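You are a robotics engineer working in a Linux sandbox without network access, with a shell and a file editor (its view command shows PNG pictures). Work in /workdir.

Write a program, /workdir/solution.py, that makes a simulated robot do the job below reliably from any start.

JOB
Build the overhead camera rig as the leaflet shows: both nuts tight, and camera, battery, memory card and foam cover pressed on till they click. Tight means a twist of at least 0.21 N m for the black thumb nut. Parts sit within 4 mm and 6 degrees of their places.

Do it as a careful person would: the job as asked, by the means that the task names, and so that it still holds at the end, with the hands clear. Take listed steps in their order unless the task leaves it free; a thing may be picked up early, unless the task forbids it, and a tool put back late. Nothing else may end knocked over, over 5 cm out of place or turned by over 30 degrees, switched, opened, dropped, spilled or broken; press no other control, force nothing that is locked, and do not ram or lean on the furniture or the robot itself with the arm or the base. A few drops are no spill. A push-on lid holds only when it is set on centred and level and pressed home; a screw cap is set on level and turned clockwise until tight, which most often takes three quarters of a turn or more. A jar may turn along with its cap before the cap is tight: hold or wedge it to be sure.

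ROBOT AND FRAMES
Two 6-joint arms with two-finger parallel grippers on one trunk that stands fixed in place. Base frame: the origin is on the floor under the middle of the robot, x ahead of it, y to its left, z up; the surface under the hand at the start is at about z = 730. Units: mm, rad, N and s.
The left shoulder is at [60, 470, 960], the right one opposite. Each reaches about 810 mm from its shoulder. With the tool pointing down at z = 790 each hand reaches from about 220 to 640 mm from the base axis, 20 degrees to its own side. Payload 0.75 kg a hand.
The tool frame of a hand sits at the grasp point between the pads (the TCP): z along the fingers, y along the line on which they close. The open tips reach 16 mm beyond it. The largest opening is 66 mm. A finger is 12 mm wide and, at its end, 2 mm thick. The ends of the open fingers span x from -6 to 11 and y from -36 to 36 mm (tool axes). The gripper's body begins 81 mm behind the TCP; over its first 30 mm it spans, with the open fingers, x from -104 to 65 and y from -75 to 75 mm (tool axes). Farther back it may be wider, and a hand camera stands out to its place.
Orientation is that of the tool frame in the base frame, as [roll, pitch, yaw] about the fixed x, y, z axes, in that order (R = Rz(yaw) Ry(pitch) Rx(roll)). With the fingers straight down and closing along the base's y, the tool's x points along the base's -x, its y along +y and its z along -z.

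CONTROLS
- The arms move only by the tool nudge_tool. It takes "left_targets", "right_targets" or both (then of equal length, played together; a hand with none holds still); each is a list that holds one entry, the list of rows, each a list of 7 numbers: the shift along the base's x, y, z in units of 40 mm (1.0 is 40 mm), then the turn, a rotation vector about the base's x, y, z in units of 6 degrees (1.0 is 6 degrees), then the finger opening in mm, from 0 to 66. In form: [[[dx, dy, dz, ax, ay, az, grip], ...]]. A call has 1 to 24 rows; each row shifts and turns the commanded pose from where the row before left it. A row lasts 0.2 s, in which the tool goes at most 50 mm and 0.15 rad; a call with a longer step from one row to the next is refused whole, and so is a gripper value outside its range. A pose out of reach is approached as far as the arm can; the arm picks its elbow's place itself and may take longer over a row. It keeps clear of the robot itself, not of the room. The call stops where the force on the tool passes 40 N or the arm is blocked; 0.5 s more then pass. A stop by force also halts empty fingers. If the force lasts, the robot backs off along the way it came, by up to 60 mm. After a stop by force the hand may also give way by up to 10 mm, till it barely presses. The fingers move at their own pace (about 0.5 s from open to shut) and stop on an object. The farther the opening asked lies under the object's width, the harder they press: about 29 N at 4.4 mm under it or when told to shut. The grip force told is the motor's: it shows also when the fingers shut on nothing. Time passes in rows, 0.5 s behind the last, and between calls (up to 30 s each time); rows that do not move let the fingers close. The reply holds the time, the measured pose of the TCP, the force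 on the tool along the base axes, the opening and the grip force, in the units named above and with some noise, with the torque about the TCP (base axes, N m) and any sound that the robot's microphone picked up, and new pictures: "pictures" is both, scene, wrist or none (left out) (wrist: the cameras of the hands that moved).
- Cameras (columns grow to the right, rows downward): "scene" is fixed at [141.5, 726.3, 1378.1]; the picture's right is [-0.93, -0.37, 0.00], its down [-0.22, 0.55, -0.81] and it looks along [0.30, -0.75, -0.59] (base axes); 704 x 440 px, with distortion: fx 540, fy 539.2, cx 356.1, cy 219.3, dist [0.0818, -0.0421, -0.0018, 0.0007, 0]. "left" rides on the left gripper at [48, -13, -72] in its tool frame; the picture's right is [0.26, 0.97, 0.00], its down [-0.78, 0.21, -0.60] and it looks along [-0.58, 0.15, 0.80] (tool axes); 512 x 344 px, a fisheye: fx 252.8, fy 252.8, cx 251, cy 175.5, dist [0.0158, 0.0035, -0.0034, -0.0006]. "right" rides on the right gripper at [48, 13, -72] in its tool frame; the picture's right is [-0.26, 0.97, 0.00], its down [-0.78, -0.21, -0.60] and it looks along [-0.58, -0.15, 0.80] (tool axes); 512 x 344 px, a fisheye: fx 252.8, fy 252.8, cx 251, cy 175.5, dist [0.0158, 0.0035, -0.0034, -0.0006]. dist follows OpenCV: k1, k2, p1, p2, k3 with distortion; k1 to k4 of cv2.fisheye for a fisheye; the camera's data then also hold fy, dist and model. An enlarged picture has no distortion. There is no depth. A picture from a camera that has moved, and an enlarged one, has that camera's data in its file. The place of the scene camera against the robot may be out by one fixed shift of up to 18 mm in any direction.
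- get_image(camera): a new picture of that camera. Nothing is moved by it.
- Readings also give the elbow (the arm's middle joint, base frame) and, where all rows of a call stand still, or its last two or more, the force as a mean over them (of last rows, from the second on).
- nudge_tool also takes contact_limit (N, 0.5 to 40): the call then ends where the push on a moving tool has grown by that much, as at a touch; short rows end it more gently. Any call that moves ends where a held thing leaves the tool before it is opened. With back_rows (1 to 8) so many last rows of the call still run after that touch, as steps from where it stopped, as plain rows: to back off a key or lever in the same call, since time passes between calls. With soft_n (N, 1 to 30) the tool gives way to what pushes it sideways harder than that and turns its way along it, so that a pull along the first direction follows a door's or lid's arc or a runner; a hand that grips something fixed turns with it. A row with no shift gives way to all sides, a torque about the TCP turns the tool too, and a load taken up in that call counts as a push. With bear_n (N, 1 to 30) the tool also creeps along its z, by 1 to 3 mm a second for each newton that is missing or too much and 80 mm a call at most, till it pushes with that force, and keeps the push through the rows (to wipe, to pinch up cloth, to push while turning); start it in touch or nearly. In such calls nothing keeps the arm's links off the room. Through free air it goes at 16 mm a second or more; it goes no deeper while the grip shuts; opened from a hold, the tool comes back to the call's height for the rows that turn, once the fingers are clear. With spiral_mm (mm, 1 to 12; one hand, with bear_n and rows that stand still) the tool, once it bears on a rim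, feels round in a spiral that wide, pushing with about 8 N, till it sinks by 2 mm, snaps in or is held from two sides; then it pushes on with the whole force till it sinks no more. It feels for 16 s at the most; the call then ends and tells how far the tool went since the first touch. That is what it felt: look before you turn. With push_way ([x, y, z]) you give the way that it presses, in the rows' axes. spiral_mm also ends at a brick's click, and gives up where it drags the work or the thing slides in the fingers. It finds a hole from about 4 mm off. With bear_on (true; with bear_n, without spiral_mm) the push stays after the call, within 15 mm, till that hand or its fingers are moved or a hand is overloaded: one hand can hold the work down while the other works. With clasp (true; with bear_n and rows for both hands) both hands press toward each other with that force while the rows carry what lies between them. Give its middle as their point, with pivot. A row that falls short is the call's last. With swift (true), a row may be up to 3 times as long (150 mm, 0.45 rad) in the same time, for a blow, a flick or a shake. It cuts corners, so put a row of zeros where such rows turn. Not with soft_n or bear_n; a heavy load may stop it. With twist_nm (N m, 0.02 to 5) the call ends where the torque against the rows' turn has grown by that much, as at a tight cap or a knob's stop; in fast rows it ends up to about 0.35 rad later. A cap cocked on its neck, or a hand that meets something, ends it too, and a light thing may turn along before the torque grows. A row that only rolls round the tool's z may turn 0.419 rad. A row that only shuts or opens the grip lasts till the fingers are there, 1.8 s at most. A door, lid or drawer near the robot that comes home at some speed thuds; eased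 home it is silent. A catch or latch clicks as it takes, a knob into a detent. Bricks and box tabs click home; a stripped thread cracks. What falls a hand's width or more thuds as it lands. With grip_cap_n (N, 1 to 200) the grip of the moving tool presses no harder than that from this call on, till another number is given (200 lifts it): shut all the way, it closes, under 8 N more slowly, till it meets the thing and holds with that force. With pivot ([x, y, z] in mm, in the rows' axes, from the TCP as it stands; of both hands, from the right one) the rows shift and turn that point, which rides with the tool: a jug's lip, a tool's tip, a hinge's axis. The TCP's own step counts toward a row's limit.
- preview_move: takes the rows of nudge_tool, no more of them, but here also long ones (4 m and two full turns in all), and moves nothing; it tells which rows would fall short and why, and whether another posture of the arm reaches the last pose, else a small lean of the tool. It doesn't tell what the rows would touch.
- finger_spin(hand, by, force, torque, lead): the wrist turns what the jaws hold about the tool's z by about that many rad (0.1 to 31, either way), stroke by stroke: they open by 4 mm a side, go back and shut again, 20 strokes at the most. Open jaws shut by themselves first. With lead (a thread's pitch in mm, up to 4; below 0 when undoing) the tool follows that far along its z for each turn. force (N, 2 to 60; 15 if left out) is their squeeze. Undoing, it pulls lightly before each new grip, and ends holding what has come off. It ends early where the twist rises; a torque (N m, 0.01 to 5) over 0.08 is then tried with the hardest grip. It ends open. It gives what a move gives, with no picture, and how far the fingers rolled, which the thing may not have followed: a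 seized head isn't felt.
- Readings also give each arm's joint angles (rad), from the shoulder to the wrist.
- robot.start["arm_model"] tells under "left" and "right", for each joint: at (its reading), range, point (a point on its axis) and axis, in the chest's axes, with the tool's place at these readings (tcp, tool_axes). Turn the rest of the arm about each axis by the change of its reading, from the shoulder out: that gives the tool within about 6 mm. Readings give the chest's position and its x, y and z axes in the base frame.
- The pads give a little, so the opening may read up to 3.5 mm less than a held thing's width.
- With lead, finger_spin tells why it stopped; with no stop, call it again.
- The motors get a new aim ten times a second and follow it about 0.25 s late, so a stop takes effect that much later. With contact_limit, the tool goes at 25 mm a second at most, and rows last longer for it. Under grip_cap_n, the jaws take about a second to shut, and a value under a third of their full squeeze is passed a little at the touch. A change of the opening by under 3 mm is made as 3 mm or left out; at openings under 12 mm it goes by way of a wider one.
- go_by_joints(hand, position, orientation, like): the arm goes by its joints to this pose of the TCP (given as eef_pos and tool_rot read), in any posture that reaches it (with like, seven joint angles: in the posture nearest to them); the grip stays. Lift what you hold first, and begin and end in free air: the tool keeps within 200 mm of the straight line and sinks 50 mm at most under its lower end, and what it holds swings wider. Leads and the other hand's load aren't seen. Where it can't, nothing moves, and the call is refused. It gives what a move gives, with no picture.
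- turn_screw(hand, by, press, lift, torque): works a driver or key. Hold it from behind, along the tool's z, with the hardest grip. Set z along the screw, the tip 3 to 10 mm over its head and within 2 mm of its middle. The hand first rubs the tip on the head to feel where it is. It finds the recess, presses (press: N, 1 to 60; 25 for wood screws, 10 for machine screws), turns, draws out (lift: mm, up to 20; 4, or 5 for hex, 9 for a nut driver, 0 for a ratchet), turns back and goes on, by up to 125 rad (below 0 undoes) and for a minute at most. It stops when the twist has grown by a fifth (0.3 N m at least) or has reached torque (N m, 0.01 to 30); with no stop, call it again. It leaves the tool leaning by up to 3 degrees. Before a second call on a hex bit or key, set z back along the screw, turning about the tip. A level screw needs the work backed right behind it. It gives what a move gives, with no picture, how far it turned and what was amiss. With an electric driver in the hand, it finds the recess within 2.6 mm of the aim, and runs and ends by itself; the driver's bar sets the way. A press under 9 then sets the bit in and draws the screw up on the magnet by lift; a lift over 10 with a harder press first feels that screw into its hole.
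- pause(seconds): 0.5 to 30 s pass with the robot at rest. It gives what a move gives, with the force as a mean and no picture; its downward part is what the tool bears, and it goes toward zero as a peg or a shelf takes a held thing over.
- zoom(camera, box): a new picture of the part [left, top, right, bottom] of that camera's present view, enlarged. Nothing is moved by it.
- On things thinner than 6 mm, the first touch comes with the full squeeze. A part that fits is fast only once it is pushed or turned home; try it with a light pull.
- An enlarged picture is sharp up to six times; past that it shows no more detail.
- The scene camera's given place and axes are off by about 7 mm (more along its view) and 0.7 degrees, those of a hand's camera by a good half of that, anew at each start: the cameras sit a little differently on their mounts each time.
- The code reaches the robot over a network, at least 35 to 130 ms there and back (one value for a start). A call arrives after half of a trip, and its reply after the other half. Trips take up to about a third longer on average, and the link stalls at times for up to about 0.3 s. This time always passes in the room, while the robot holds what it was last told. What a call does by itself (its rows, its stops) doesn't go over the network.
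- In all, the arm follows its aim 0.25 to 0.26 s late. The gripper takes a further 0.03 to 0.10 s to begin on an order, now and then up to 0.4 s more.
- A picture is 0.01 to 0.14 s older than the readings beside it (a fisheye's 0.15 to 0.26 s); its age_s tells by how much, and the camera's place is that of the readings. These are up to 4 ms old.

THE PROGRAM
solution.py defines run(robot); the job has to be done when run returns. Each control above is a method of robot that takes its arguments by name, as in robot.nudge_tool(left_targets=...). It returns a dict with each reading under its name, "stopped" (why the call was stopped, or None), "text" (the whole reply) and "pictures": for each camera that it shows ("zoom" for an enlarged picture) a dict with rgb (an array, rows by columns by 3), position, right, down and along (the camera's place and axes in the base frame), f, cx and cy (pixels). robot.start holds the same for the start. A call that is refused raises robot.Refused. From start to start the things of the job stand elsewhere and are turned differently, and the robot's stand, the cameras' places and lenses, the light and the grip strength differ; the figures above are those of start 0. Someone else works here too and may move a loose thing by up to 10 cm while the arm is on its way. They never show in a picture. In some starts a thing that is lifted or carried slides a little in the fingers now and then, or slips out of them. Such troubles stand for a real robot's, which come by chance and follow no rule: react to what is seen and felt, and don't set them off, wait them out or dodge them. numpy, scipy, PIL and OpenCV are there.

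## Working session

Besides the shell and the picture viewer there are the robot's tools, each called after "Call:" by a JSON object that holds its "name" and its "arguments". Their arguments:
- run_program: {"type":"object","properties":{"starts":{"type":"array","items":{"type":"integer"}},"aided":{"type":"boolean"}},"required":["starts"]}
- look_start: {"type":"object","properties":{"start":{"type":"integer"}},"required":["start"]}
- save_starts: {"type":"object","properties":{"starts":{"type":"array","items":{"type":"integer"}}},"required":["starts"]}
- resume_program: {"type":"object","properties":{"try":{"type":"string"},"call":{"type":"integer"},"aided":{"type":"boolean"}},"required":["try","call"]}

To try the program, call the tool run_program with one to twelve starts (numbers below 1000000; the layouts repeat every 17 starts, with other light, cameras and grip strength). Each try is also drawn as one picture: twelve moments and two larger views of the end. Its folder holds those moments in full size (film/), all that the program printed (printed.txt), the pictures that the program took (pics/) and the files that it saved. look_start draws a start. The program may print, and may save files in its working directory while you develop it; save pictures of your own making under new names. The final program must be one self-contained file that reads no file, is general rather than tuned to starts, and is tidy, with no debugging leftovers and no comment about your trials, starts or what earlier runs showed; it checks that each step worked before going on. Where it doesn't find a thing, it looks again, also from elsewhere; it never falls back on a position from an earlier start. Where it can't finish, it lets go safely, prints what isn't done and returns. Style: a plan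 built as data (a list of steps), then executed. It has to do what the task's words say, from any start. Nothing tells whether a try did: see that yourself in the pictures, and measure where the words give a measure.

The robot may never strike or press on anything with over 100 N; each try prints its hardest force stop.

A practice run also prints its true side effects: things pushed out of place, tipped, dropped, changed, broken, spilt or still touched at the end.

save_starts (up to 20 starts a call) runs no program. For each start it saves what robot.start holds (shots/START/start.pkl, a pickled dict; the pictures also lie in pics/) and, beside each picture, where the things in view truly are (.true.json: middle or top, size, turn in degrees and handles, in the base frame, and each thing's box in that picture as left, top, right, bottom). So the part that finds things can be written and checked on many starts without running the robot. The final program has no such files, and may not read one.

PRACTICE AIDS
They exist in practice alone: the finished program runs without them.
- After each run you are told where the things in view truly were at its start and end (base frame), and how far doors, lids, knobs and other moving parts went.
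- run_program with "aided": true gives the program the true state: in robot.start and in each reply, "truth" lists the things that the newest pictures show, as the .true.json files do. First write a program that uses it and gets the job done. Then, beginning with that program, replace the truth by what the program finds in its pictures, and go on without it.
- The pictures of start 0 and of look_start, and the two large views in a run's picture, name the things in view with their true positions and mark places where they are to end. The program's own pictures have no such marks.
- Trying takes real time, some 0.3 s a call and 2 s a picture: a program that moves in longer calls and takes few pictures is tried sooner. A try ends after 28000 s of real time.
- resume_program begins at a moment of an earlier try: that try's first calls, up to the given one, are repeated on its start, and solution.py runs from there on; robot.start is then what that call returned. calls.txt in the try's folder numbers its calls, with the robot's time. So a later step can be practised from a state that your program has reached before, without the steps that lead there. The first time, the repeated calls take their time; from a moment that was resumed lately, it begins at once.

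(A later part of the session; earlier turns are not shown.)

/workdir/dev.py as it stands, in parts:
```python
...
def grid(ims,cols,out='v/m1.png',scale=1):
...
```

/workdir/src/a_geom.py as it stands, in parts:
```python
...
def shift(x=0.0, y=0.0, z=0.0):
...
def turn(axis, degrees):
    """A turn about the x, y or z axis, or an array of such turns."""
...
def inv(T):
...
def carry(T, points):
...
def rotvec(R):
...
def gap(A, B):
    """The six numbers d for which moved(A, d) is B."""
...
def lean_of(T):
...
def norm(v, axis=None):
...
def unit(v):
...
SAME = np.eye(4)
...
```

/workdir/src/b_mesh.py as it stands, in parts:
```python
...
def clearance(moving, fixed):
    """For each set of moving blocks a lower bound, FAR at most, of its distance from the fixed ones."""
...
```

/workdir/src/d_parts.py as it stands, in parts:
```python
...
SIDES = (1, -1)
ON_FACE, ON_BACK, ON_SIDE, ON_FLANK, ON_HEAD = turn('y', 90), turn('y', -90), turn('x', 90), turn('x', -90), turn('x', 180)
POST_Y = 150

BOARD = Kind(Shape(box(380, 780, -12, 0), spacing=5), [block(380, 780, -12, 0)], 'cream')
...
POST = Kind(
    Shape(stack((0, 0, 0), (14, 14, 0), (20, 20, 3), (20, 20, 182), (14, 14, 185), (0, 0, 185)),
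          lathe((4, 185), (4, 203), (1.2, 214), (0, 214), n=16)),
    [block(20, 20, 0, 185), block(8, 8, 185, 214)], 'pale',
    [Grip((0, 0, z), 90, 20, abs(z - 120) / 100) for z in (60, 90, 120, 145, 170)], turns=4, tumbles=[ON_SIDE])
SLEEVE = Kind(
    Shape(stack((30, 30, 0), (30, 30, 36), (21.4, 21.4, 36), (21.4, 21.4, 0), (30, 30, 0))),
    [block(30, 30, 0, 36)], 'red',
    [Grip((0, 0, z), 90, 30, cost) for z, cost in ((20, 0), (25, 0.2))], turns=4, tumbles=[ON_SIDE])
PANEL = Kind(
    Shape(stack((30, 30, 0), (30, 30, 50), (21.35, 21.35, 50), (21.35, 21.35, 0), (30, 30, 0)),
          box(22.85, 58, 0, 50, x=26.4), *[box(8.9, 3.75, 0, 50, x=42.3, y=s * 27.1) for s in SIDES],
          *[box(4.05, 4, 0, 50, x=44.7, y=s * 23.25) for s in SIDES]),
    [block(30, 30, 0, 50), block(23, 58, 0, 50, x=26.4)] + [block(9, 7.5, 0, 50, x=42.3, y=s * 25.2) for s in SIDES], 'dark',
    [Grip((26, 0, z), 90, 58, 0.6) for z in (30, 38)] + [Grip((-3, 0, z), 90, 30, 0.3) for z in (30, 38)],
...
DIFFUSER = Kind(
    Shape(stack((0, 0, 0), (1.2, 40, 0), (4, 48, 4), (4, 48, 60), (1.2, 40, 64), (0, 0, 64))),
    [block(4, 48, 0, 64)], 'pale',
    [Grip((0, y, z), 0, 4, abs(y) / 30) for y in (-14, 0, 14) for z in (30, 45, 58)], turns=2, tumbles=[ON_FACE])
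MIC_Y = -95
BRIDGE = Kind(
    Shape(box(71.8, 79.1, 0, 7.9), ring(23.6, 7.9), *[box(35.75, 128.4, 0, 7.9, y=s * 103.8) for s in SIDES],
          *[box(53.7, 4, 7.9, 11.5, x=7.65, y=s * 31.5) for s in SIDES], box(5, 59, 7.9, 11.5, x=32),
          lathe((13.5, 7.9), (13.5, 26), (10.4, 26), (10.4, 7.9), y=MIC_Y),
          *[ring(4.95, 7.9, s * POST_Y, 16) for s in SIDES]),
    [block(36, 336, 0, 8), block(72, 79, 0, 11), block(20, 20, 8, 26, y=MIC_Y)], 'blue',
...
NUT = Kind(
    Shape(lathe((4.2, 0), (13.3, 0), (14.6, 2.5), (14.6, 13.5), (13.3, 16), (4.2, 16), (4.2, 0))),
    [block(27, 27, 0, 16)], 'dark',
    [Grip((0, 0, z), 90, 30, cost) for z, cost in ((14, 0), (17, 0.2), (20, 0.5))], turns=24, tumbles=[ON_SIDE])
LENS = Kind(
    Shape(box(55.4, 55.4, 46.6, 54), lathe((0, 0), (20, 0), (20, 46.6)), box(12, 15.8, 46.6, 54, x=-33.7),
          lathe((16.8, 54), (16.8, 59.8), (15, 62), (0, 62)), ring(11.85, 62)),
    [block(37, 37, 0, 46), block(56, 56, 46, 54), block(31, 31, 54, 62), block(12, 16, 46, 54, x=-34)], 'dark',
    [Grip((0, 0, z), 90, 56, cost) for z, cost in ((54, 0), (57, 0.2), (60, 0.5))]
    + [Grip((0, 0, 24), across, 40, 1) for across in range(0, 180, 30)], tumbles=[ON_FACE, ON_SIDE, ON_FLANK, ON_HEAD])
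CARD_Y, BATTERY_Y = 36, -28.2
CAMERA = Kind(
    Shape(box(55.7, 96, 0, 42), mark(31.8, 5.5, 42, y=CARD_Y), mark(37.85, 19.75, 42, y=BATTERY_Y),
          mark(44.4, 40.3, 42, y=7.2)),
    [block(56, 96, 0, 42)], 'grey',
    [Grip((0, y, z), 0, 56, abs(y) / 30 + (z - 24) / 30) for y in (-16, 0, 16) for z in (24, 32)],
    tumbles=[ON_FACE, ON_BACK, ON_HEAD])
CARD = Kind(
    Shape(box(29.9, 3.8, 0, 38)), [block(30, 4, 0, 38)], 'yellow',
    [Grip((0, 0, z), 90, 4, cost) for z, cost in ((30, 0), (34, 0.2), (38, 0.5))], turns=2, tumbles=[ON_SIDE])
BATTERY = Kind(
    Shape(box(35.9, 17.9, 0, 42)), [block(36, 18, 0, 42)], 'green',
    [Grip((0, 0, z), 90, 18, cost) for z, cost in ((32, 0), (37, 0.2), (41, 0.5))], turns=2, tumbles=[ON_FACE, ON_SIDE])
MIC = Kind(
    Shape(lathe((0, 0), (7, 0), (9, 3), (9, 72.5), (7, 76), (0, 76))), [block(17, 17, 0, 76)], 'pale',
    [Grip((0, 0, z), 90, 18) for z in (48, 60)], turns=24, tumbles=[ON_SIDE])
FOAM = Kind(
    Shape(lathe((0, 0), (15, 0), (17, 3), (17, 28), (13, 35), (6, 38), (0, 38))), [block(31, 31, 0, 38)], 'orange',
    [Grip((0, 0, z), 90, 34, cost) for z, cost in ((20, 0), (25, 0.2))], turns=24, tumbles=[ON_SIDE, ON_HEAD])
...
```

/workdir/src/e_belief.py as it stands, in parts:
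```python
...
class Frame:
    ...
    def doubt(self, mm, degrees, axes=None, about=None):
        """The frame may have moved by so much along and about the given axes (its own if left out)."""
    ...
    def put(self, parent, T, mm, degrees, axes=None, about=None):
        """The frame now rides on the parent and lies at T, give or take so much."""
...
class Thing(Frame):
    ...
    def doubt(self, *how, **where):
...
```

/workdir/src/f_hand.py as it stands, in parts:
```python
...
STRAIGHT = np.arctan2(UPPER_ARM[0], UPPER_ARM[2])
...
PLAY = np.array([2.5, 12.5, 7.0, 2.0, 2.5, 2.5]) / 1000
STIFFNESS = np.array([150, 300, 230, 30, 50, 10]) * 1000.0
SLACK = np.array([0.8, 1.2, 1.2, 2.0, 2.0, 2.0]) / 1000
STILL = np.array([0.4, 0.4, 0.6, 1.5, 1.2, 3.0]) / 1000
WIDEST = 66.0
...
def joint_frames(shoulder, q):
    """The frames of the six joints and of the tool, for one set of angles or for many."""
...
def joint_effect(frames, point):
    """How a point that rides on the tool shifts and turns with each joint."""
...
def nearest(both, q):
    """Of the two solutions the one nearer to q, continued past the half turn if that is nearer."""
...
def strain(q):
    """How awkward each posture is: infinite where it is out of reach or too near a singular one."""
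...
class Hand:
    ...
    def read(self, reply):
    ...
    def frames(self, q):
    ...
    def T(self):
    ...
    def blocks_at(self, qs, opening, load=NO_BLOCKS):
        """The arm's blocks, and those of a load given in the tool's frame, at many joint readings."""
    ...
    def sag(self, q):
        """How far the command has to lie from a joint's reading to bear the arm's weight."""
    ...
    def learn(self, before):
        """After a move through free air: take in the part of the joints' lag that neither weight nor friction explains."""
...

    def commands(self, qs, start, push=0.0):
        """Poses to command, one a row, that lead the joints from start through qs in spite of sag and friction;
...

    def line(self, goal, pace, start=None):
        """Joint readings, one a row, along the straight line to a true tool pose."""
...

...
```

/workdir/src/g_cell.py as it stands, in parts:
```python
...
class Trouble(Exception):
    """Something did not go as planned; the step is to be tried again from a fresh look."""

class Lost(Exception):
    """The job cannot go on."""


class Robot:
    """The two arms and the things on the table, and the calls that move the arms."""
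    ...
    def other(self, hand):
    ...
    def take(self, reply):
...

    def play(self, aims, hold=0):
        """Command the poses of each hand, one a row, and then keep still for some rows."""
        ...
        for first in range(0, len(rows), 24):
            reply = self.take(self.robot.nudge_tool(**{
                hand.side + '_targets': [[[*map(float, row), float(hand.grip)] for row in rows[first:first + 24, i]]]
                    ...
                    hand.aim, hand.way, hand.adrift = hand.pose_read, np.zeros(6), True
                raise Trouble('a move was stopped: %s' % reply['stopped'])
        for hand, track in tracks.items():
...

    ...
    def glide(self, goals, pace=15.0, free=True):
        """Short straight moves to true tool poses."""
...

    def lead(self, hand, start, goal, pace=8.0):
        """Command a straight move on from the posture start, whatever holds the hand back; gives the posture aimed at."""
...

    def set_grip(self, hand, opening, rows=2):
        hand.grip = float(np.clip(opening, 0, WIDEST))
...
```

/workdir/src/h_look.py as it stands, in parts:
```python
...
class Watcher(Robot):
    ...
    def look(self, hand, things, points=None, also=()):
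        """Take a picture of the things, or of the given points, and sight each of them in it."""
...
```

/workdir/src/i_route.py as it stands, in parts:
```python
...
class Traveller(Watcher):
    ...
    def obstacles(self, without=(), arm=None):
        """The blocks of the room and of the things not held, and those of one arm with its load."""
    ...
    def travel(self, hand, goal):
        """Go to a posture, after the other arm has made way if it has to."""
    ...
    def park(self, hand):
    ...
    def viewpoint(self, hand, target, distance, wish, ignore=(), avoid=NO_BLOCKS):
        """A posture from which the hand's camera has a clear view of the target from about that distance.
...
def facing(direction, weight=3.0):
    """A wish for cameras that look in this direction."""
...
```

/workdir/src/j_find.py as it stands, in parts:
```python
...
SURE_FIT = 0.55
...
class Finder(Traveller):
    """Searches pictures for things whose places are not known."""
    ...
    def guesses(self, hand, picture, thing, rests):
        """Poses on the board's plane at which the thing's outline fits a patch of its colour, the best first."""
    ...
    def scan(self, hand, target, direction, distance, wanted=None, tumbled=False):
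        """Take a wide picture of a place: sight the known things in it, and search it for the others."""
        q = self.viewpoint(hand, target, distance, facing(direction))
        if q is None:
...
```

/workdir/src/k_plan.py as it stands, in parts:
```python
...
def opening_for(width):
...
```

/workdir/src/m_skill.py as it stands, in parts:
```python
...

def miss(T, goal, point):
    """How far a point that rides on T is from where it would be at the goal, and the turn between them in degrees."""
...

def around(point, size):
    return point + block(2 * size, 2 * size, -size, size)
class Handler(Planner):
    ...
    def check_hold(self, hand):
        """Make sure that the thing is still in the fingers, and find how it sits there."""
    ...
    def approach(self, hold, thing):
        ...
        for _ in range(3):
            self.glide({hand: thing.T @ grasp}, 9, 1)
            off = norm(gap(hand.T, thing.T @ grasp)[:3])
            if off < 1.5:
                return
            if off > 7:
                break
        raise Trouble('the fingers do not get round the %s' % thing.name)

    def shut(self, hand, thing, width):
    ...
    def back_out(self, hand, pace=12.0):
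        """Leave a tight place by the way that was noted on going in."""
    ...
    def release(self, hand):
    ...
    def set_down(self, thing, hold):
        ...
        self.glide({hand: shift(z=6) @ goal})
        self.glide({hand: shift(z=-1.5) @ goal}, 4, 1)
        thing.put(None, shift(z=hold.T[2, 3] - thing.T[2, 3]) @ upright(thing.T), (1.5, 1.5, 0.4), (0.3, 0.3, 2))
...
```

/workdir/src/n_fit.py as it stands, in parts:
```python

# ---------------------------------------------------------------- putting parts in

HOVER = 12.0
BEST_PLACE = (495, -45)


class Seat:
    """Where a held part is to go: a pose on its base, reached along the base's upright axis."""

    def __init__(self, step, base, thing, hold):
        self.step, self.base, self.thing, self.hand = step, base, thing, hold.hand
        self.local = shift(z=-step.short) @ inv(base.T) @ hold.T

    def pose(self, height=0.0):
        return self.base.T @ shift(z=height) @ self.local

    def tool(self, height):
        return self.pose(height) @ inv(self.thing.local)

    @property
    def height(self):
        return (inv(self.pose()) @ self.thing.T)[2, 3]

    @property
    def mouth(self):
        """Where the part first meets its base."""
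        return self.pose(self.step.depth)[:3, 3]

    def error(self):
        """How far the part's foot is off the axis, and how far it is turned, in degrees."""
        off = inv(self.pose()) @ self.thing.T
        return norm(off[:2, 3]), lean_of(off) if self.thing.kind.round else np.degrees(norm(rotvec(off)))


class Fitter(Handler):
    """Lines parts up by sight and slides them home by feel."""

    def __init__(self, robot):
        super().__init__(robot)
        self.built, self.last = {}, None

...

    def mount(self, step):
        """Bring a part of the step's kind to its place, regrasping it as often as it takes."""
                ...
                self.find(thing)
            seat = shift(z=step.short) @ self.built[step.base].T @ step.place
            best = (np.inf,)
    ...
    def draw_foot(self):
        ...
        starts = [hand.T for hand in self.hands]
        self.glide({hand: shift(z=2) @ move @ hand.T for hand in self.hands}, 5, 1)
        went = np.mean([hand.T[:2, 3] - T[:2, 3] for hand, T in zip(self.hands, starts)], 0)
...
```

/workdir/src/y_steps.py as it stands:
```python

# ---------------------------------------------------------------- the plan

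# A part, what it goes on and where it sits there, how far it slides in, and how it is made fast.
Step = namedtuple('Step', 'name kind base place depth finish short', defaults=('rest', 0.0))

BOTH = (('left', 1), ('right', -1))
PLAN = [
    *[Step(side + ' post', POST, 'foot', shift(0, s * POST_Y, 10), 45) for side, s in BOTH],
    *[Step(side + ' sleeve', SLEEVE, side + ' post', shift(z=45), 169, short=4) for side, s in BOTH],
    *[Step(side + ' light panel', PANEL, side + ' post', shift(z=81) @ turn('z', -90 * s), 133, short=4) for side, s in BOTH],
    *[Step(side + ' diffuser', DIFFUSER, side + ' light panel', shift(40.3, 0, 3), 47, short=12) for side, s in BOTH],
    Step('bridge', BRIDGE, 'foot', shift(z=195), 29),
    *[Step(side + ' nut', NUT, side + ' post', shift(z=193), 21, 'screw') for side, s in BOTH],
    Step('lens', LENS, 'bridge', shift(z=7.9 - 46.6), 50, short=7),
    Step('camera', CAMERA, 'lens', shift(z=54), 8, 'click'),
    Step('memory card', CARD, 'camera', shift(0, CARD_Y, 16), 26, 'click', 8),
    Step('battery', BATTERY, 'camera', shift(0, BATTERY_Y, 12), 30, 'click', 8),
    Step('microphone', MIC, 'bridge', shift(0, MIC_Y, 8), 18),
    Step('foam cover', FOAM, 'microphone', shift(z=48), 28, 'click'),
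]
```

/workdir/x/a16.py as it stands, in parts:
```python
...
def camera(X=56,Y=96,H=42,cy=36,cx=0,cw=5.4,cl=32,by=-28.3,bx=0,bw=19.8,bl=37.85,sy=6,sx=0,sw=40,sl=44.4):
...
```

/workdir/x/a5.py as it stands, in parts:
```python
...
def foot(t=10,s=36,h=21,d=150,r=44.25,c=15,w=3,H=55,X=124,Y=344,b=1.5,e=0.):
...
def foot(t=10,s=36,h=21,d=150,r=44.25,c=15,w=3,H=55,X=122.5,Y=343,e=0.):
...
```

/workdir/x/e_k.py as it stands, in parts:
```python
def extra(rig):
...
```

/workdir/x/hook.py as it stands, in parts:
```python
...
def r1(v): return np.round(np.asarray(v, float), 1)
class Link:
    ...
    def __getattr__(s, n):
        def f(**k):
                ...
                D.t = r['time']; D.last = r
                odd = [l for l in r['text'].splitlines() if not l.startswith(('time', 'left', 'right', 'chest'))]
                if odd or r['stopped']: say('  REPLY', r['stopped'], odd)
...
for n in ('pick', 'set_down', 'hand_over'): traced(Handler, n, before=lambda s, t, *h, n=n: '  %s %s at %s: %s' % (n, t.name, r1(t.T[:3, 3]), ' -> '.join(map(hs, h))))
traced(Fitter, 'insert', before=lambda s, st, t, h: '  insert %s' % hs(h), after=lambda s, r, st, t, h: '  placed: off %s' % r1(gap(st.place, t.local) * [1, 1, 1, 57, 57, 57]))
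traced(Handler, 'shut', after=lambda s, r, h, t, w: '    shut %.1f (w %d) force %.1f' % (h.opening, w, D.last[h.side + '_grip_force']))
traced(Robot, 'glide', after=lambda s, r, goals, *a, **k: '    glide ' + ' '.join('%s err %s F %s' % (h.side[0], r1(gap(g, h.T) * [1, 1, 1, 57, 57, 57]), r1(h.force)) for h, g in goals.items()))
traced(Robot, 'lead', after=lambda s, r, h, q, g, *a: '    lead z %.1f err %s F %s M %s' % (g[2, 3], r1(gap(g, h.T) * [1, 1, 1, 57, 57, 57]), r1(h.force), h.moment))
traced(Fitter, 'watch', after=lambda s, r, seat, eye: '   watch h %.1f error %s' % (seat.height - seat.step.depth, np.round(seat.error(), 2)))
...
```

```bash
cd /workdir
python3 - <<'EOF'
p='src/f_hand.py'; s=open(p).read()
s=s.replace("[150, 300, 230, 30, 50, 10]","[90, 320, 265, 50, 110, 10]")
a=s.index("    def commands(self"); b=s.index("    def line(self")
s=s[:a]+'''    def command(self, q, push=0.0):
        """The pose to command so that the joints go to q in spite of sag and friction, and push on by so much."""
        angles = q + self.sag(q) + PLAY * self.way + self.bias + push
        angles[2] = max(angles[2], STRAIGHT + 0.06)
        return joint_frames(self.shoulder, angles)[-1]

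    def commands(self, qs, start):
        """Poses to command, one a row, that lead the joints from start through qs."""
        aims = []
        for before, q in zip([start, *qs], qs):
            self.way = np.where(np.abs(q - before) > STILL, np.sign(q - before), 0)
            aims.append(self.command(q))
        return aims

'''+s[b:]
open(p,'w').write(s)

p='src/g_cell.py'; s=open(p).read()
s=s.replace("def play(self, aims, hold=0):","def play(self, aims, hold=0, **limits):")
s=s.replace("reply = self.take(self.robot.nudge_tool(**{","reply = self.take(self.robot.nudge_tool(**limits, **{")
s=s.replace("raise Trouble('a move was stopped: %s' % reply['stopped'])","raise Stopped(reply['stopped'])")
s=s.replace('''class Lost(Exception):''','''class Stopped(Trouble):
    """The robot cut a move short."""


class Lost(Exception):''')
a=s.index("    def lead("); b=s.index("    def set_grip")
s=s[:a]+'''    def lead(self, hand, start, goals, pace=8.0, **limits):
        """Command straight moves on from the posture start, whatever holds the hand back; gives the posture aimed at."""
        qs = []
        for goal in goals:
            qs += hand.line(goal, pace, qs[-1] if qs else start)
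        self.play({hand: hand.commands(qs, start)}, **limits)
        return qs[-1]

'''+s[b:]
open(p,'w').write(s)

p='src/j_find.py'; s=open(p).read()
s=s.replace("q = self.viewpoint(hand, target, distance, facing(direction))","q = self.viewpoint(hand, target, distance, facing(direction), self.things)")
open(p,'w').write(s)

p='src/m_skill.py'; s=open(p).read()
a=s.index("def miss("); b=s.index("def around(")
s=s[:a]+s[b:]
s=s.replace("""            self.glide({hand: thing.T @ grasp}, 9, 1)
            off = norm(gap(hand.T, thing.T @ grasp)[:3])
            if off < 1.5:
                return
            if off > 7:
                break
        raise Trouble('the fingers do not get round the %s' % thing.name)
""","""            self.glide({hand: thing.T @ grasp}, 9)
            off = norm(gap(hand.T, thing.T @ grasp)[:3])
            if not 1.6 < off < 7:
                break
        if off > 3:
            raise Trouble('the fingers do not get round the %s' % thing.name)
""")
s=s.replace("self.glide({hand: shift(z=-1.5) @ goal}, 4, 1)","self.glide({hand: shift(z=-1.5) @ goal}, 4, free=False)")
open(p,'w').write(s)

p='src/n_fit.py'; s=open(p).read()
tail=s[s.index("    def mount(self, step):"):]
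tail=tail.replace("seat = shift(z=step.short) @ self.built[step.base].T @ step.place","seat = shift(z=step.short) @ footing(self.bases(step)) @ step.place")
tail=tail.replace("for hand in self.hands}, 5, 1)","for hand in self.hands}, 5, free=False)")
head='''

# ---------------------------------------------------------------- putting parts in

HOVER = 12.0
BEST_PLACE = (495, -45)
TIGHT = 0.3


def footing(bases):
    """The frame in which a part's place is given: its base, or the line from one post's top to the other's."""
    if len(bases) == 1:
        return bases[0].T
    left, right = (carry(base.T, (0, 0, POST_LENGTH)) for base in bases)
    return pose((left + right) / 2) @ turn('z', np.degrees(np.arctan2(right[0] - left[0], left[1] - right[1])))


class Seat:
    """Where a held part is to go: a pose on its bases, reached along their upright axis."""

    def __init__(self, step, bases, thing, hold):
        self.step, self.bases, self.thing, self.hand = step, bases, thing, hold.hand
        self.local = shift(z=-step.short) @ inv(footing(bases)) @ hold.T
        self.ends = np.array([(0, s * POST_Y, 0) for s in SIDES] if len(bases) > 1 else [(0, 0, 0)], float)

    def pose(self, height=0.0):
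        return footing(self.bases) @ shift(z=height) @ self.local

    def tool(self, height):
        return self.pose(height) @ inv(self.thing.local)

    @property
    def height(self):
        return (inv(self.pose()) @ self.thing.T)[2, 3]

    @property
    def mouths(self):
        """Where the part first meets its bases."""
        return carry(self.pose(self.step.depth), self.ends)

    def error(self):
        """How far the part's ends are off their axes, and how far it is turned, in degrees."""
        off = inv(self.pose()) @ self.thing.T
        return (norm((carry(off, self.ends) - self.ends)[:, :2], 1).max(),
                lean_of(off) if self.thing.kind.round else np.degrees(norm(rotvec(off))))


class Fitter(Handler):
    """Lines parts up by sight and slides them home by feel."""

    def __init__(self, robot):
        super().__init__(robot)
        self.built, self.last = {}, None

    def bases(self, step):
        return [self.built[name] for name in step.bases]

    def post_watch(self, seat, hold):
        """Bring the free hand's camera to see the mouth from across the holding hand's view."""
        hand, eye = seat.hand, self.other(seat.hand)
        mouth = min(seat.mouths, key=lambda point: norm(point - eye.shoulder))
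        view = unit((mouth - hand.camera.T[:3, 3]) * (1, 1, 0))
        path = hand.blocks_at(hold.q, WIDEST).reshape(-1, 8, 3)
        q = self.viewpoint(eye, mouth + (0, 0, 4), 170, lambda cameras: 1.5 * np.abs(cameras[:, :3, 2] @ view)
                           + 2 * np.abs(cameras[:, 2, 2] + 0.35), (seat.thing, *seat.bases), path)
        if q is None:
            return self.park(eye)
        eye.grip = WIDEST
        self.travel(eye, q)
        return eye

    def watch(self, seat, eye):
        """Sight the part and its bases from both hands."""
        things, seen = [seat.thing, *seat.bases], []
        for hand, mouth in itertools.product(filter(None, (seat.hand, eye)), seat.mouths):
            near = [t for t in self.things if t.built and t not in things and norm(t.centre - mouth) < 130]
            points = np.r_[around(mouth, 32), around(seat.hand.T[:3, 3], 22)]
            seen.append(self.look(hand, things + near, points))
        for thing, results in zip(things, zip(*seen)):
            if False in results and True not in results:
                thing.doubt(1.5, 1.5)
                raise Trouble('the %s is not as it was thought to be' % thing.name)

    def line_up(self, seat, eye):
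        """Hold the part square over the mouth, a little above it."""
        step = seat.step
        for k, height in enumerate((7, 5, 3.5, 3, 3, 3)):
            self.glide({seat.hand: seat.tool(step.depth + height)}, 6)
            if k < 2:
                self.watch(seat, eye)
            mm, degrees = seat.error()
            if k > 0 and mm < 0.5 * step.leeway and degrees < 1:
                return

    def slide_in(self, seat):
        """Lower the part, by small steps at the mouth, and wiggle it where it sticks; True if it gets far enough."""
        hand, step = seat.hand, seat.step
        q, height, wiggles = hand.q, seat.height, 0
        low = step.short - (0 if step.short else 3)
        while height > low or (wiggles < 2 and seat.height > step.short + step.catch):
            height = max(height - (3.5 if height > step.depth - 10 else 20), low, seat.height - 28)
            q = self.lead(hand, q, [seat.tool(height)])
            if seat.height > max(height + 4.5, step.short + step.catch) or height == low and seat.height > step.short + step.catch:
                stuck, wiggles = seat.height, wiggles + 1
                height = stuck - (3.5 if step.leeway < 1.5 else 7)
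                q = self.lead(hand, q, [shift(r * np.cos(a), r * np.sin(a)) @ seat.tool(height)
                                        for a, r in zip(np.arange(15) * 0.9, np.r_[np.linspace(0.5, 2.5, 14), 0])])
                if seat.height > stuck - 2:
                    return False
            if seat.height < step.short + step.catch and step.finish != 'rest':
                break
        return seat.height < step.short + step.catch

    def press_home(self, seat):
        """Push straight down, ever harder, till the part clicks."""
        hand, trim, calm = seat.hand, np.zeros(3), seat.hand.force * (1, 1, 0)
        direction = unit(np.r_[0.005 * (seat.bases[0].T[:2, 3] - seat.pose()[:2, 3]), -1])
        try:
            for newtons in range(6, 32, 3):
                if 'click' in self.heard:
                    break
                q = hand.line(seat.tool(seat.height), 99)[-1]
                lever = joint_effect(hand.frames(q), seat.thing.centre)[:3]
                self.play({hand: [hand.command(q, lever.T @ (newtons * direction + trim) / STIFFNESS)]}, 3)
                trim += 0.4 * (newtons * direction + hand.force - 0.5 * calm) * (1, 1, 0.5)
        except Stopped:
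            pass
        self.relax(hand)
        return 'click' in self.heard

    def relax(self, hand):
        """Take the load off the arm where it stands."""
        hand.way = np.zeros(6)
        self.play({hand: [hand.command(hand.q)]}, 1)

    def swing(self, seat):
        """The turns about the seat's axis, in degrees, between which the hand can go with the nut."""
        hand, ends = seat.hand, []
        fixed = self.obstacles([seat.thing, *seat.bases], self.other(hand))
        for side in SIDES:
            q, angle = hand.q, 0
            while abs(angle) < 60:
                q = nearest(hand.angles(seat.pose() @ turn('z', angle + 6 * side) @ inv(seat.thing.local)), q)
                blocks = hand.blocks_at(q, opening_for(hand.held_width))
                if strain(q) > 4 or clearance(blocks[:, :8], fixed)[0] < 1 or clearance(blocks[:, 8:], fixed)[0] < 10:
                    break
                angle += 6 * side
            ends.append(angle)
        return ends

    def screw_tight(self, seat, eye):
        """Turn the nut clockwise, stroke by stroke, till it resists."""
        hand, nut = seat.hand, seat.thing
        grasp, (first, last), start = inv(nut.local), self.swing(seat), 0
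        hand.way_out = []

        def arc(a, b, height):
            return [seat.pose(height) @ turn('z', angle) @ grasp for angle in np.linspace(a, b, int(abs(b - a) / 6.5) + 2)[1:]]

        for stroke in range(80):
            try:
                self.lead(hand, hand.q, arc(start, last, seat.height - 2), 40, twist_nm=TIGHT)
            except Stopped:
                self.relax(hand)
                return True
            nut.put(seat.bases[0], seat.pose(seat.height), (0.3, 0.3, 1.5), 0.5)
            hand.holds = None
            self.set_grip(hand, hand.held_width + 12, 2)
            self.lead(hand, hand.q, arc(last, first, seat.height), 40)
            hand.learn(hand.q - 2 * STILL * hand.way)
            self.watch(seat, eye)
            self.glide({hand: seat.pose(seat.height) @ turn('z', first) @ grasp})
            self.shut(hand, nut, hand.held_width)
            nut.put(hand, seat.pose(seat.height) @ turn('z', first), 0.5, 0.5)
            hand.holds, start = nut, first
        return False

    def insert(self, step, thing, hold):
        hand = hold.hand
        seat = Seat(step, self.bases(step), thing, hold)
        self.travel(hand, hold.q[-3])
        self.check_hold(hand)
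        eye = self.post_watch(seat, hold)
        self.watch(seat, eye)
        for _ in range(5):
            self.line_up(seat, eye)
            hand.way_out, self.heard = [seat.tool(step.depth + HOVER)], ''
            done = self.slide_in(seat) and (step.finish != 'click' or self.press_home(seat))
            self.unsettle(seat.bases)
            if done:
                break
            self.back_out(hand)
            self.check_hold(hand)
            self.watch(seat, eye)
        else:
            raise Trouble('the %s does not go in' % thing.name)
        if step.finish == 'screw' and not self.screw_tight(seat, eye):
            raise Trouble('the %s does not get tight' % step.name)
        thing.put(seat.bases[0], seat.pose(), (0.6, 0.6, 4), 1.5)
        thing.name, thing.built = step.name, True
        self.built[step.name] = thing
        self.release(hand)
        self.unsettle(seat.bases)
        for looker in filter(None, (hand, eye)):
            self.look(looker, [thing, *seat.bases])

    def unsettle(self, bases):
        """A touch may have shifted the bases in their own seats, and the foot on the board."""
        self.foot.doubt((1, 1, 0), (0, 0, 0.4))
        for base in bases:
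            while base is not self.foot:
                base.doubt((0.3, 0.3, 0), (0.5, 0.5, 0.8))
                base = base.parent

'''
open(p,'w').write(head+tail)

p='src/d_parts.py'; s=open(p).read()
s=s.replace("POST_Y = 150\n","POST_Y, POST_LENGTH = 150, 185\n")
open(p,'w').write(s)

open('src/y_steps.py','w').write('''

# ---------------------------------------------------------------- the plan

# A part, what it goes on and where it sits there, how far it slides in, how far off the axis it still finds its way,
# how it is made fast, how far above its seat it may stop sliding, and how far above its seat it is let go.
Step = namedtuple('Step', 'name kind bases place depth leeway finish catch short', defaults=('rest', 4.0, 0.0))

BOTH = (('left', 1), ('right', -1))
PLAN = [
    *[Step(side + ' post', POST, ['foot'], shift(0, s * POST_Y, 15), 40, 2) for side, s in BOTH],
    *[Step(side + ' sleeve', SLEEVE, [side + ' post'], shift(z=40), 174, 3, short=4) for side, s in BOTH],
    *[Step(side + ' light panel', PANEL, [side + ' post'], shift(z=76) @ turn('z', -90 * s), 138, 3, short=4) for side, s in BOTH],
    *[Step(side + ' diffuser', DIFFUSER, [side + ' light panel'], shift(40.3, 0, 3), 47, 1.6, short=12) for side, s in BOTH],
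    Step('bridge', BRIDGE, ['left post', 'right post'], SAME, 29, 3),
    *[Step(side + ' nut', NUT, [side + ' post'], shift(z=POST_LENGTH + 8), 21, 2, 'screw', 13) for side, s in BOTH],
    Step('lens', LENS, ['bridge'], shift(z=7.9 - 46.6), 50, 2, short=7),
    Step('camera', CAMERA, ['lens'], shift(z=54), 8, 1.6, 'click', 5.5),
    Step('memory card', CARD, ['camera'], shift(0, CARD_Y, 16), 26, 1, 'click', 8, 8),
    Step('battery', BATTERY, ['camera'], shift(0, BATTERY_Y, 12), 30, 1, 'click', 8, 8),
    Step('microphone', MIC, ['bridge'], shift(0, MIC_Y, 8), 18, 2),
    Step('foam cover', FOAM, ['microphone'], shift(z=48), 28, 2, 'click', 20),
]
''')

p='x/hook.py'; s=open(p).read()
s=s.replace("""traced(Robot, 'lead', after=lambda s, r, h, q, g, *a: '    lead z %.1f err %s F %s M %s' % (g[2, 3], r1(gap(g, h.T) * [1, 1, 1, 57, 57, 57]), r1(h.force), h.moment))""",
"""traced(Robot, 'lead', after=lambda s, r, h, q, g, *a, **k: '    lead%d z %.1f err %s F %s M %s' % (len(g), g[-1][2, 3], r1(gap(g[-1], h.T) * [1, 1, 1, 57, 57, 57]), r1(h.force), h.moment))
traced(Fitter, 'slide_in', before=lambda s, seat: '   slide from %.1f error %s' % (seat.height, np.round(seat.error(), 2)), after=lambda s, r, seat: '   slid %s to %.1f error %s' % (r, seat.height, np.round(seat.error(), 2)))
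traced(Fitter, 'swing', after=lambda s, r, seat: '   swing %s' % r)
traced(Fitter, 'press_home', after=lambda s, r, seat: '   pressed %s to %.1f error %s' % (r, seat.height, np.round(seat.error(), 2)))
_play = Robot.play
def play(self, aims, hold=0, **k):
    _play(self, aims, hold, **k)
    if hold == 3 and all(aims.values()):
        for h in aims: say('    push F', r1(h.force), 'M', h.moment, 'at', r1(h.T[:3, 3]))
Robot.play = play
_judge = Finder.judge
def judge(self, hand, picture, thing, guesses):
    r = _judge(self, hand, picture, thing, guesses)
    if r and r[0][0] > 0.3:
        say('    judge', thing.name, 'wide' if guesses[0][1] is None else 'close', ' '.join('%.2f/%.2f' % (w, f.score) for w, T, f in r[:3]), np.round(carry(hand.camera.T @ r[0][2].T, thing.kind.shape.centre)))
        if D.drawn and len(r[0][2].points): D.drawn[1].append((r[0][2].points, r[0][0] > SURE_FIT))
    return r
Finder.judge = judge""")
s=s.replace("r1(gap(st.place, t.local) * [1, 1, 1, 57, 57, 57])","r1(gap(st.place, inv(footing(s.bases(st))) @ t.T) * [1, 1, 1, 57, 57, 57])")
s=s.replace("if not l.startswith(('time', 'left', 'right', 'chest'))","if not l.startswith(('time', 'left', 'right', 'chest', 'stopped'))")
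open(p,'w').write(s)
EOF
echo '{"until": 6}' > opt.json; ./py build.py x/hook.py
```

```text
(no output)
```

Call:
{"name": "run_program", "arguments": {"starts": [0]}}

```text
start 0: the program ran to its end; ended at 186 s after 134 calls; force stops 0; side effects: none; picture: runs/024_start0/film.png
truly, at the start (base frame, mm): rig foot middle [506.0, -33.0, 769.0], turned 89.0 degrees; rig post middle [574.0, 312.0, 854.0], turned -89.0 degrees; spacer sleeve middle [391.0, 206.0, 760.0], turned -89.0 degrees; light panel middle [458.0, 220.0, 767.0], turned -21.0 degrees; diffuser middle [348.0, 328.0, 778.0], turned -89.0 degrees; rig post middle [575.0, 232.0, 854.0], turned -89.0 degrees; spacer sleeve middle [275.0, 187.0, 760.0], turned 23.0 degrees; light panel middle [457.0, 325.0, 767.0], turned -101.0 degrees; diffuser middle [349.0, 278.0, 778.0], turned -89.0 degrees; camera bridge middle [361.0, -22.0, 769.0], turned -89.0 degrees; camera lens middle [480.0, -255.0, 773.0], turned -89.0 degrees; microphone middle [586.0, -258.0, 784.0], turned -89.0 degrees; black thumb nut middle [309.0, -400.0, 750.0], turned -77.0 degrees; film camera middle [436.0, -369.0, 763.0], turned -119.0 degrees; camera battery middle [588.0, -358.0, 771.0], turned -89.0 degrees; memory card middle [587.0, -308.0, 767.0], turned -89.0 degrees
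truly, at the end (base frame, mm): rig foot middle [506.0, -33.0, 769.0], turned 89.0 degrees; rig post middle [574.0, 312.0, 854.0], turned -89.0 degrees; spacer sleeve middle [391.0, 206.0, 760.0], turned -89.0 degrees; light panel middle [458.0, 220.0, 767.0], turned -21.0 degrees; diffuser middle [348.0, 328.0, 778.0], turned -89.0 degrees; rig post middle [575.0, 232.0, 854.0], turned -89.0 degrees; spacer sleeve middle [275.0, 187.0, 760.0], turned 23.0 degrees; light panel middle [457.0, 325.0, 767.0], turned -101.0 degrees; diffuser middle [349.0, 278.0, 778.0], turned -89.0 degrees; camera bridge middle [361.0, -22.0, 769.0], turned -89.0 degrees; camera lens middle [480.0, -255.0, 773.0], turned -89.0 degrees; microphone middle [586.0, -258.0, 784.0], turned -89.0 degrees; black thumb nut middle [533.0, -407.0, 750.0], turned 0.0 degrees; film camera middle [436.0, -369.0, 763.0], turned -119.0 degrees; camera battery middle [588.0, -358.0, 771.0], turned -89.0 degrees; memory card middle [587.0, -308.0, 767.0], turned -89.0 degrees
Traceback (most recent call last):
  File "solution.py", line 2094, in run
    carry_out(rig, *([rig.survey], [rig.draw_foot])[k] if k < 0 else (rig.mount, PLAN[k]))
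    ~~~~~~~~~^^^^^^^^^^^^^^^^^^^^^^^^^^^^^^^^^^^^^^^^^^^^^^^^^^^^^^^^^^^^^^^^^^^^^^^^^^^^^
  File "solution.py", line 1971, in carry_out
    return action(*arguments)
  File "solution.py", line 1365, in survey
    self.find(thing)
    ~~~~~~~~~^^^^^^^
  File "solution.py", line 1380, in find
    raise Lost('the %s is nowhere to be seen' % thing.name)
<run_path>.Lost: the lens is nowhere to be seen
```

```bash
cd /workdir && cut -c8-150 runs/024_start0/log.txt | head -75; grep belief runs/024_start0/log.txt | cut -c15-
```

```text
#0 STEP 0 survey cpu 0
#7     judge bridge wide 0.79/0.79 0.62/0.62 0.55/0.55 [359. -11. 762.]
#8     judge bridge close 0.79/0.77 0.59/0.58 [359. -10. 762.]
#8     judge foot wide 0.85/0.80 0.84/0.80 0.20/0.38 [498. -41. 770.]
#9     judge foot close 0.92/0.87 0.92/0.87 [499. -41. 770.]
#9   scan left missing ['camera', 'light panel', 'light panel', 'lens', 'sleeve', 'sleeve', 'foam cover', 'nut', 'nut']
#12   scan right missing ['camera', 'light panel', 'light panel', 'lens', 'sleeve', 'sleeve', 'foam cover', 'nut', 'nut']
#14   scan left missing ['camera', 'light panel', 'light panel', 'lens', 'sleeve', 'sleeve', 'foam cover', 'nut', 'nut']
#16   scan right missing ['camera', 'light panel', 'light panel', 'lens', 'sleeve', 'sleeve', 'foam cover', 'nut', 'nut']
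#18     judge camera wide 0.35/0.38 0.27/0.38 0.17/0.34 [459. 226. 763.]
#18     judge light panel wide 0.69/0.63 0.54/0.54 0.29/0.47 [459. 220. 767.]
#19     judge light panel close 0.70/0.63 [460. 220. 766.]
#19     judge light panel wide 0.54/0.54 0.34/0.36 0.32/0.42 [458. 326. 767.]
#20     judge light panel close 0.53/0.59 0.13/0.22 [458. 326. 767.]
#20     judge sleeve wide 0.88/0.86 0.83/0.83 0.82/0.82 [275. 188. 760.]
#21     judge nut wide 0.33/0.36 [480. 368. 750.]
#21   scan left missing ['camera', 'light panel', 'lens', 'sleeve', 'sleeve', 'foam cover', 'nut', 'nut']
#23     judge camera wide 0.48/0.58 0.25/0.41 [ 440. -360.  765.]
#24     judge camera close 0.38/0.40 [ 441. -361.  763.]
#24     judge lens wide 0.59/0.65 0.55/0.60 0.52/0.58 [ 480. -255.  773.]
#25     judge lens close 0.44/0.56 0.42/0.53 0.39/0.50 [ 480. -255.  774.]
#25     judge sleeve wide 0.81/0.77 0.51/0.47 0.38/0.39 [391. 207. 760.]
#26     judge sleeve close 0.95/0.87 [392. 208. 759.]
#26     judge nut wide 0.37/0.42 0.28/0.32 [ 499. -252.  750.]
#26   scan right missing ['camera', 'light panel', 'lens', 'sleeve', 'foam cover', 'nut', 'nut']
#28     judge light panel wide 0.56/0.53 [459. 325. 767.]
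#29     judge sleeve wide 0.72/0.68 0.42/0.42 0.38/0.44 [275. 188. 760.]
#30     judge sleeve close 0.66/0.63 [276. 187. 760.]
#30     judge nut wide 0.32/0.39 0.28/0.39 0.27/0.36 [479. 361. 750.]
#30   scan left missing ['camera', 'light panel', 'lens', 'foam cover', 'nut', 'nut']
#32     judge camera wide 0.95/0.93 0.48/0.46 0.29/0.48 [ 437. -369.  761.]
#33     judge camera close 0.62/0.72 [ 437. -369.  761.]
#33     judge lens wide 0.76/0.73 0.70/0.68 0.70/0.68 [ 480. -255.  773.]
#34     judge lens close 0.40/0.53 0.37/0.49 0.36/0.48 [ 480. -254.  773.]
#34     judge foam cover wide 0.59/0.58 0.58/0.61 0.46/0.50 [ 295. -347.  761.]
#35     judge foam cover close 0.45/0.39 0.42/0.41 0.30/0.29 [ 294. -347.  761.]
#35     judge nut wide 0.67/0.60 0.32/0.58 0.27/0.38 [ 309. -409.  738.]
#36     judge nut close 0.31/0.30 [ 308. -410.  738.]
#36   scan right missing ['light panel', 'lens', 'foam cover', 'nut', 'nut']
#38     judge light panel wide 0.81/0.75 0.39/0.36 0.34/0.41 [458. 325. 767.]
#39     judge light panel close 0.62/0.61 [458. 325. 767.]
#39     judge nut wide 0.33/0.46 0.20/0.34 0.16/0.32 [594. 226. 750.]
#39   scan left missing ['lens', 'foam cover', 'nut', 'nut']
#41     judge lens wide 0.76/0.75 0.70/0.70 0.70/0.70 [ 480. -256.  773.]
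#42     judge lens close 0.51/0.53 0.49/0.50 0.47/0.48 [ 480. -256.  773.]
#42     judge foam cover wide 0.69/0.66 0.48/0.50 0.39/0.42 [ 295. -349.  761.]
#43     judge foam cover close 0.51/0.45 [ 295. -348.  761.]
#43     judge nut wide 0.55/0.48 0.41/0.67 0.40/0.45 [ 306. -407.  738.]
#44   scan right missing ['lens', 'foam cover', 'nut', 'nut']
#46     judge nut wide 0.31/0.45 0.27/0.54 [596. 214. 750.]
#46     judge tray wide 0.63/0.71 0.62/0.71 [280. 440. 749.]
#47     judge tray close 0.55/0.64 0.53/0.62 [281. 440. 751.]
#47   scan left missing ['lens', 'foam cover', 'nut', 'nut']
#49   scan left missing ['lens', 'foam cover', 'nut', 'nut']
#51     judge lens wide 0.57/0.66 0.53/0.62 0.49/0.59 [ 481. -255.  773.]
#52     judge lens close 0.35/0.48 0.29/0.42 0.27/0.40 [ 481. -256.  774.]
#52     judge foam cover wide 0.60/0.59 0.47/0.51 0.42/0.48 [ 296. -350.  761.]
#53     judge foam cover close 0.45/0.38 0.34/0.33 0.25/0.27 [ 296. -349.  762.]
#53     judge nut wide 0.69/0.62 0.30/0.43 0.12/0.40 [ 312. -398.  739.]
#54   scan right missing ['lens', 'foam cover', 'nut', 'nut']
#56     judge nut wide 0.61/0.55 0.26/0.38 [ 537. -404.  739.]
#57     judge nut close 0.30/0.28 [ 538. -405.  739.]
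#57   scan right missing ['lens', 'foam cover', 'nut', 'nut']
#59     judge lens wide 0.75/0.74 0.72/0.70 0.72/0.69 [ 482. -258.  773.]
#60     judge lens close 0.47/0.49 0.43/0.44 0.41/0.43 [ 482. -257.  774.]
#60     judge nut wide 0.63/0.77 0.57/0.58 [ 530. -372.  746.]
#61     judge nut close 0.41/0.46 0.24/0.48 [ 716. -461.  738.]
#61   scan left missing ['lens', 'foam cover', 'nut', 'nut']
#63   scan left missing ['lens', 'foam cover', 'nut', 'nut']
#65     judge lens wide 0.74/0.74 0.69/0.70 0.68/0.69 [ 480. -257.  773.]
#66     judge lens close 0.48/0.51 0.44/0.48 0.43/0.45 [ 480. -257.  774.]
#66     judge foam cover wide 0.70/0.67 0.54/0.57 0.39/0.44 [ 295. -350.  762.]
#67     judge foam cover close 0.47/0.40 0.41/0.40 [ 295. -350.  762.]
#67     judge nut wide 0.43/0.66 [ 520. -266.  750.]
#67   scan right missing ['lens', 'foam cover', 'nut', 'nut']
belief board True [454.   26.2 736.3] 1.4 0.1
belief bridge True [359.8 -23.5 768.9] 1.4 0.1
belief foot True [505.4 -33.9 769.5] 179.3 0.1
belief camera True [ 436.4 -370.1  763. ] -29.1 0.1
belief light panel True [457.  219.5 767.2] -20.4 0.1
belief light panel True [455.2 325.1 767.3] -101.2 0.1
belief lens False [ 593.2 -311.4  769.8] 46.4 90.0
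belief sleeve True [389.3 205.6 760. ] 1.2 0.2
belief sleeve True [273.7 185.5 759.5] 23.5 0.2
belief foam cover True [ 294.8 -349.9  761.6] 1.4 0.1
belief nut False [ 627.1 -323.1  756.7] -98.6 89.9
belief nut False [0. 0. 8.] 0.0 0.0
belief post rack True [572.8 323.7 755.6] 1.5 0.3
belief post True [572.2 362.5 853.7] 2.6 0.5
belief post True [577.3 281.8 853.4] 2.2 1.2
belief diffuser rack True [344.6 320.8 755.9] 1.8 0.5
belief diffuser True [342.  345.6 779.5] 94.5 1.9
belief diffuser True [343.4 295.4 779.8] 92.0 1.6
belief tray True [279.1 437.6 748.1] 2.1 6.2
belief microphone True [280.3 484.8 785.3] 2.1 6.4
belief memory card True [280.2 435.2 764.6] 2.7 7.0
belief battery True [282.1 386.9 762.9] 0.9 5.5
```

```bash
cd /workdir && cat > x/ov.py <<'EOF'
"""ov.py run cols scale call call ... : overlays montage"""
from dev import *
run=glob.glob('runs/%s_*'%sys.argv[1].zfill(3) if '_' not in sys.argv[1] else 'runs/'+sys.argv[1])[0]
ims=[]
for c in sys.argv[4:]:
    f=glob.glob(run+'/o/%04d*'%int(c))
    if f: im=cv2.imread(f[0]); cv2.putText(im,f[0].split('/')[-1][:5],(4,18),0,.6,(0,255,255),2); ims.append(im)
grid(ims,int(sys.argv[2]),scale=float(sys.argv[3]))
EOF
./py x/ov.py 24 3 1 20 24 25 33 34 35 36 43 57; ls runs/024_start0/pics | head -8
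```

```text
000_left.json
000_left.png
000_right.json
000_right.png
000_scene.json
000_scene.png
002_zoom.json
002_zoom.png
```

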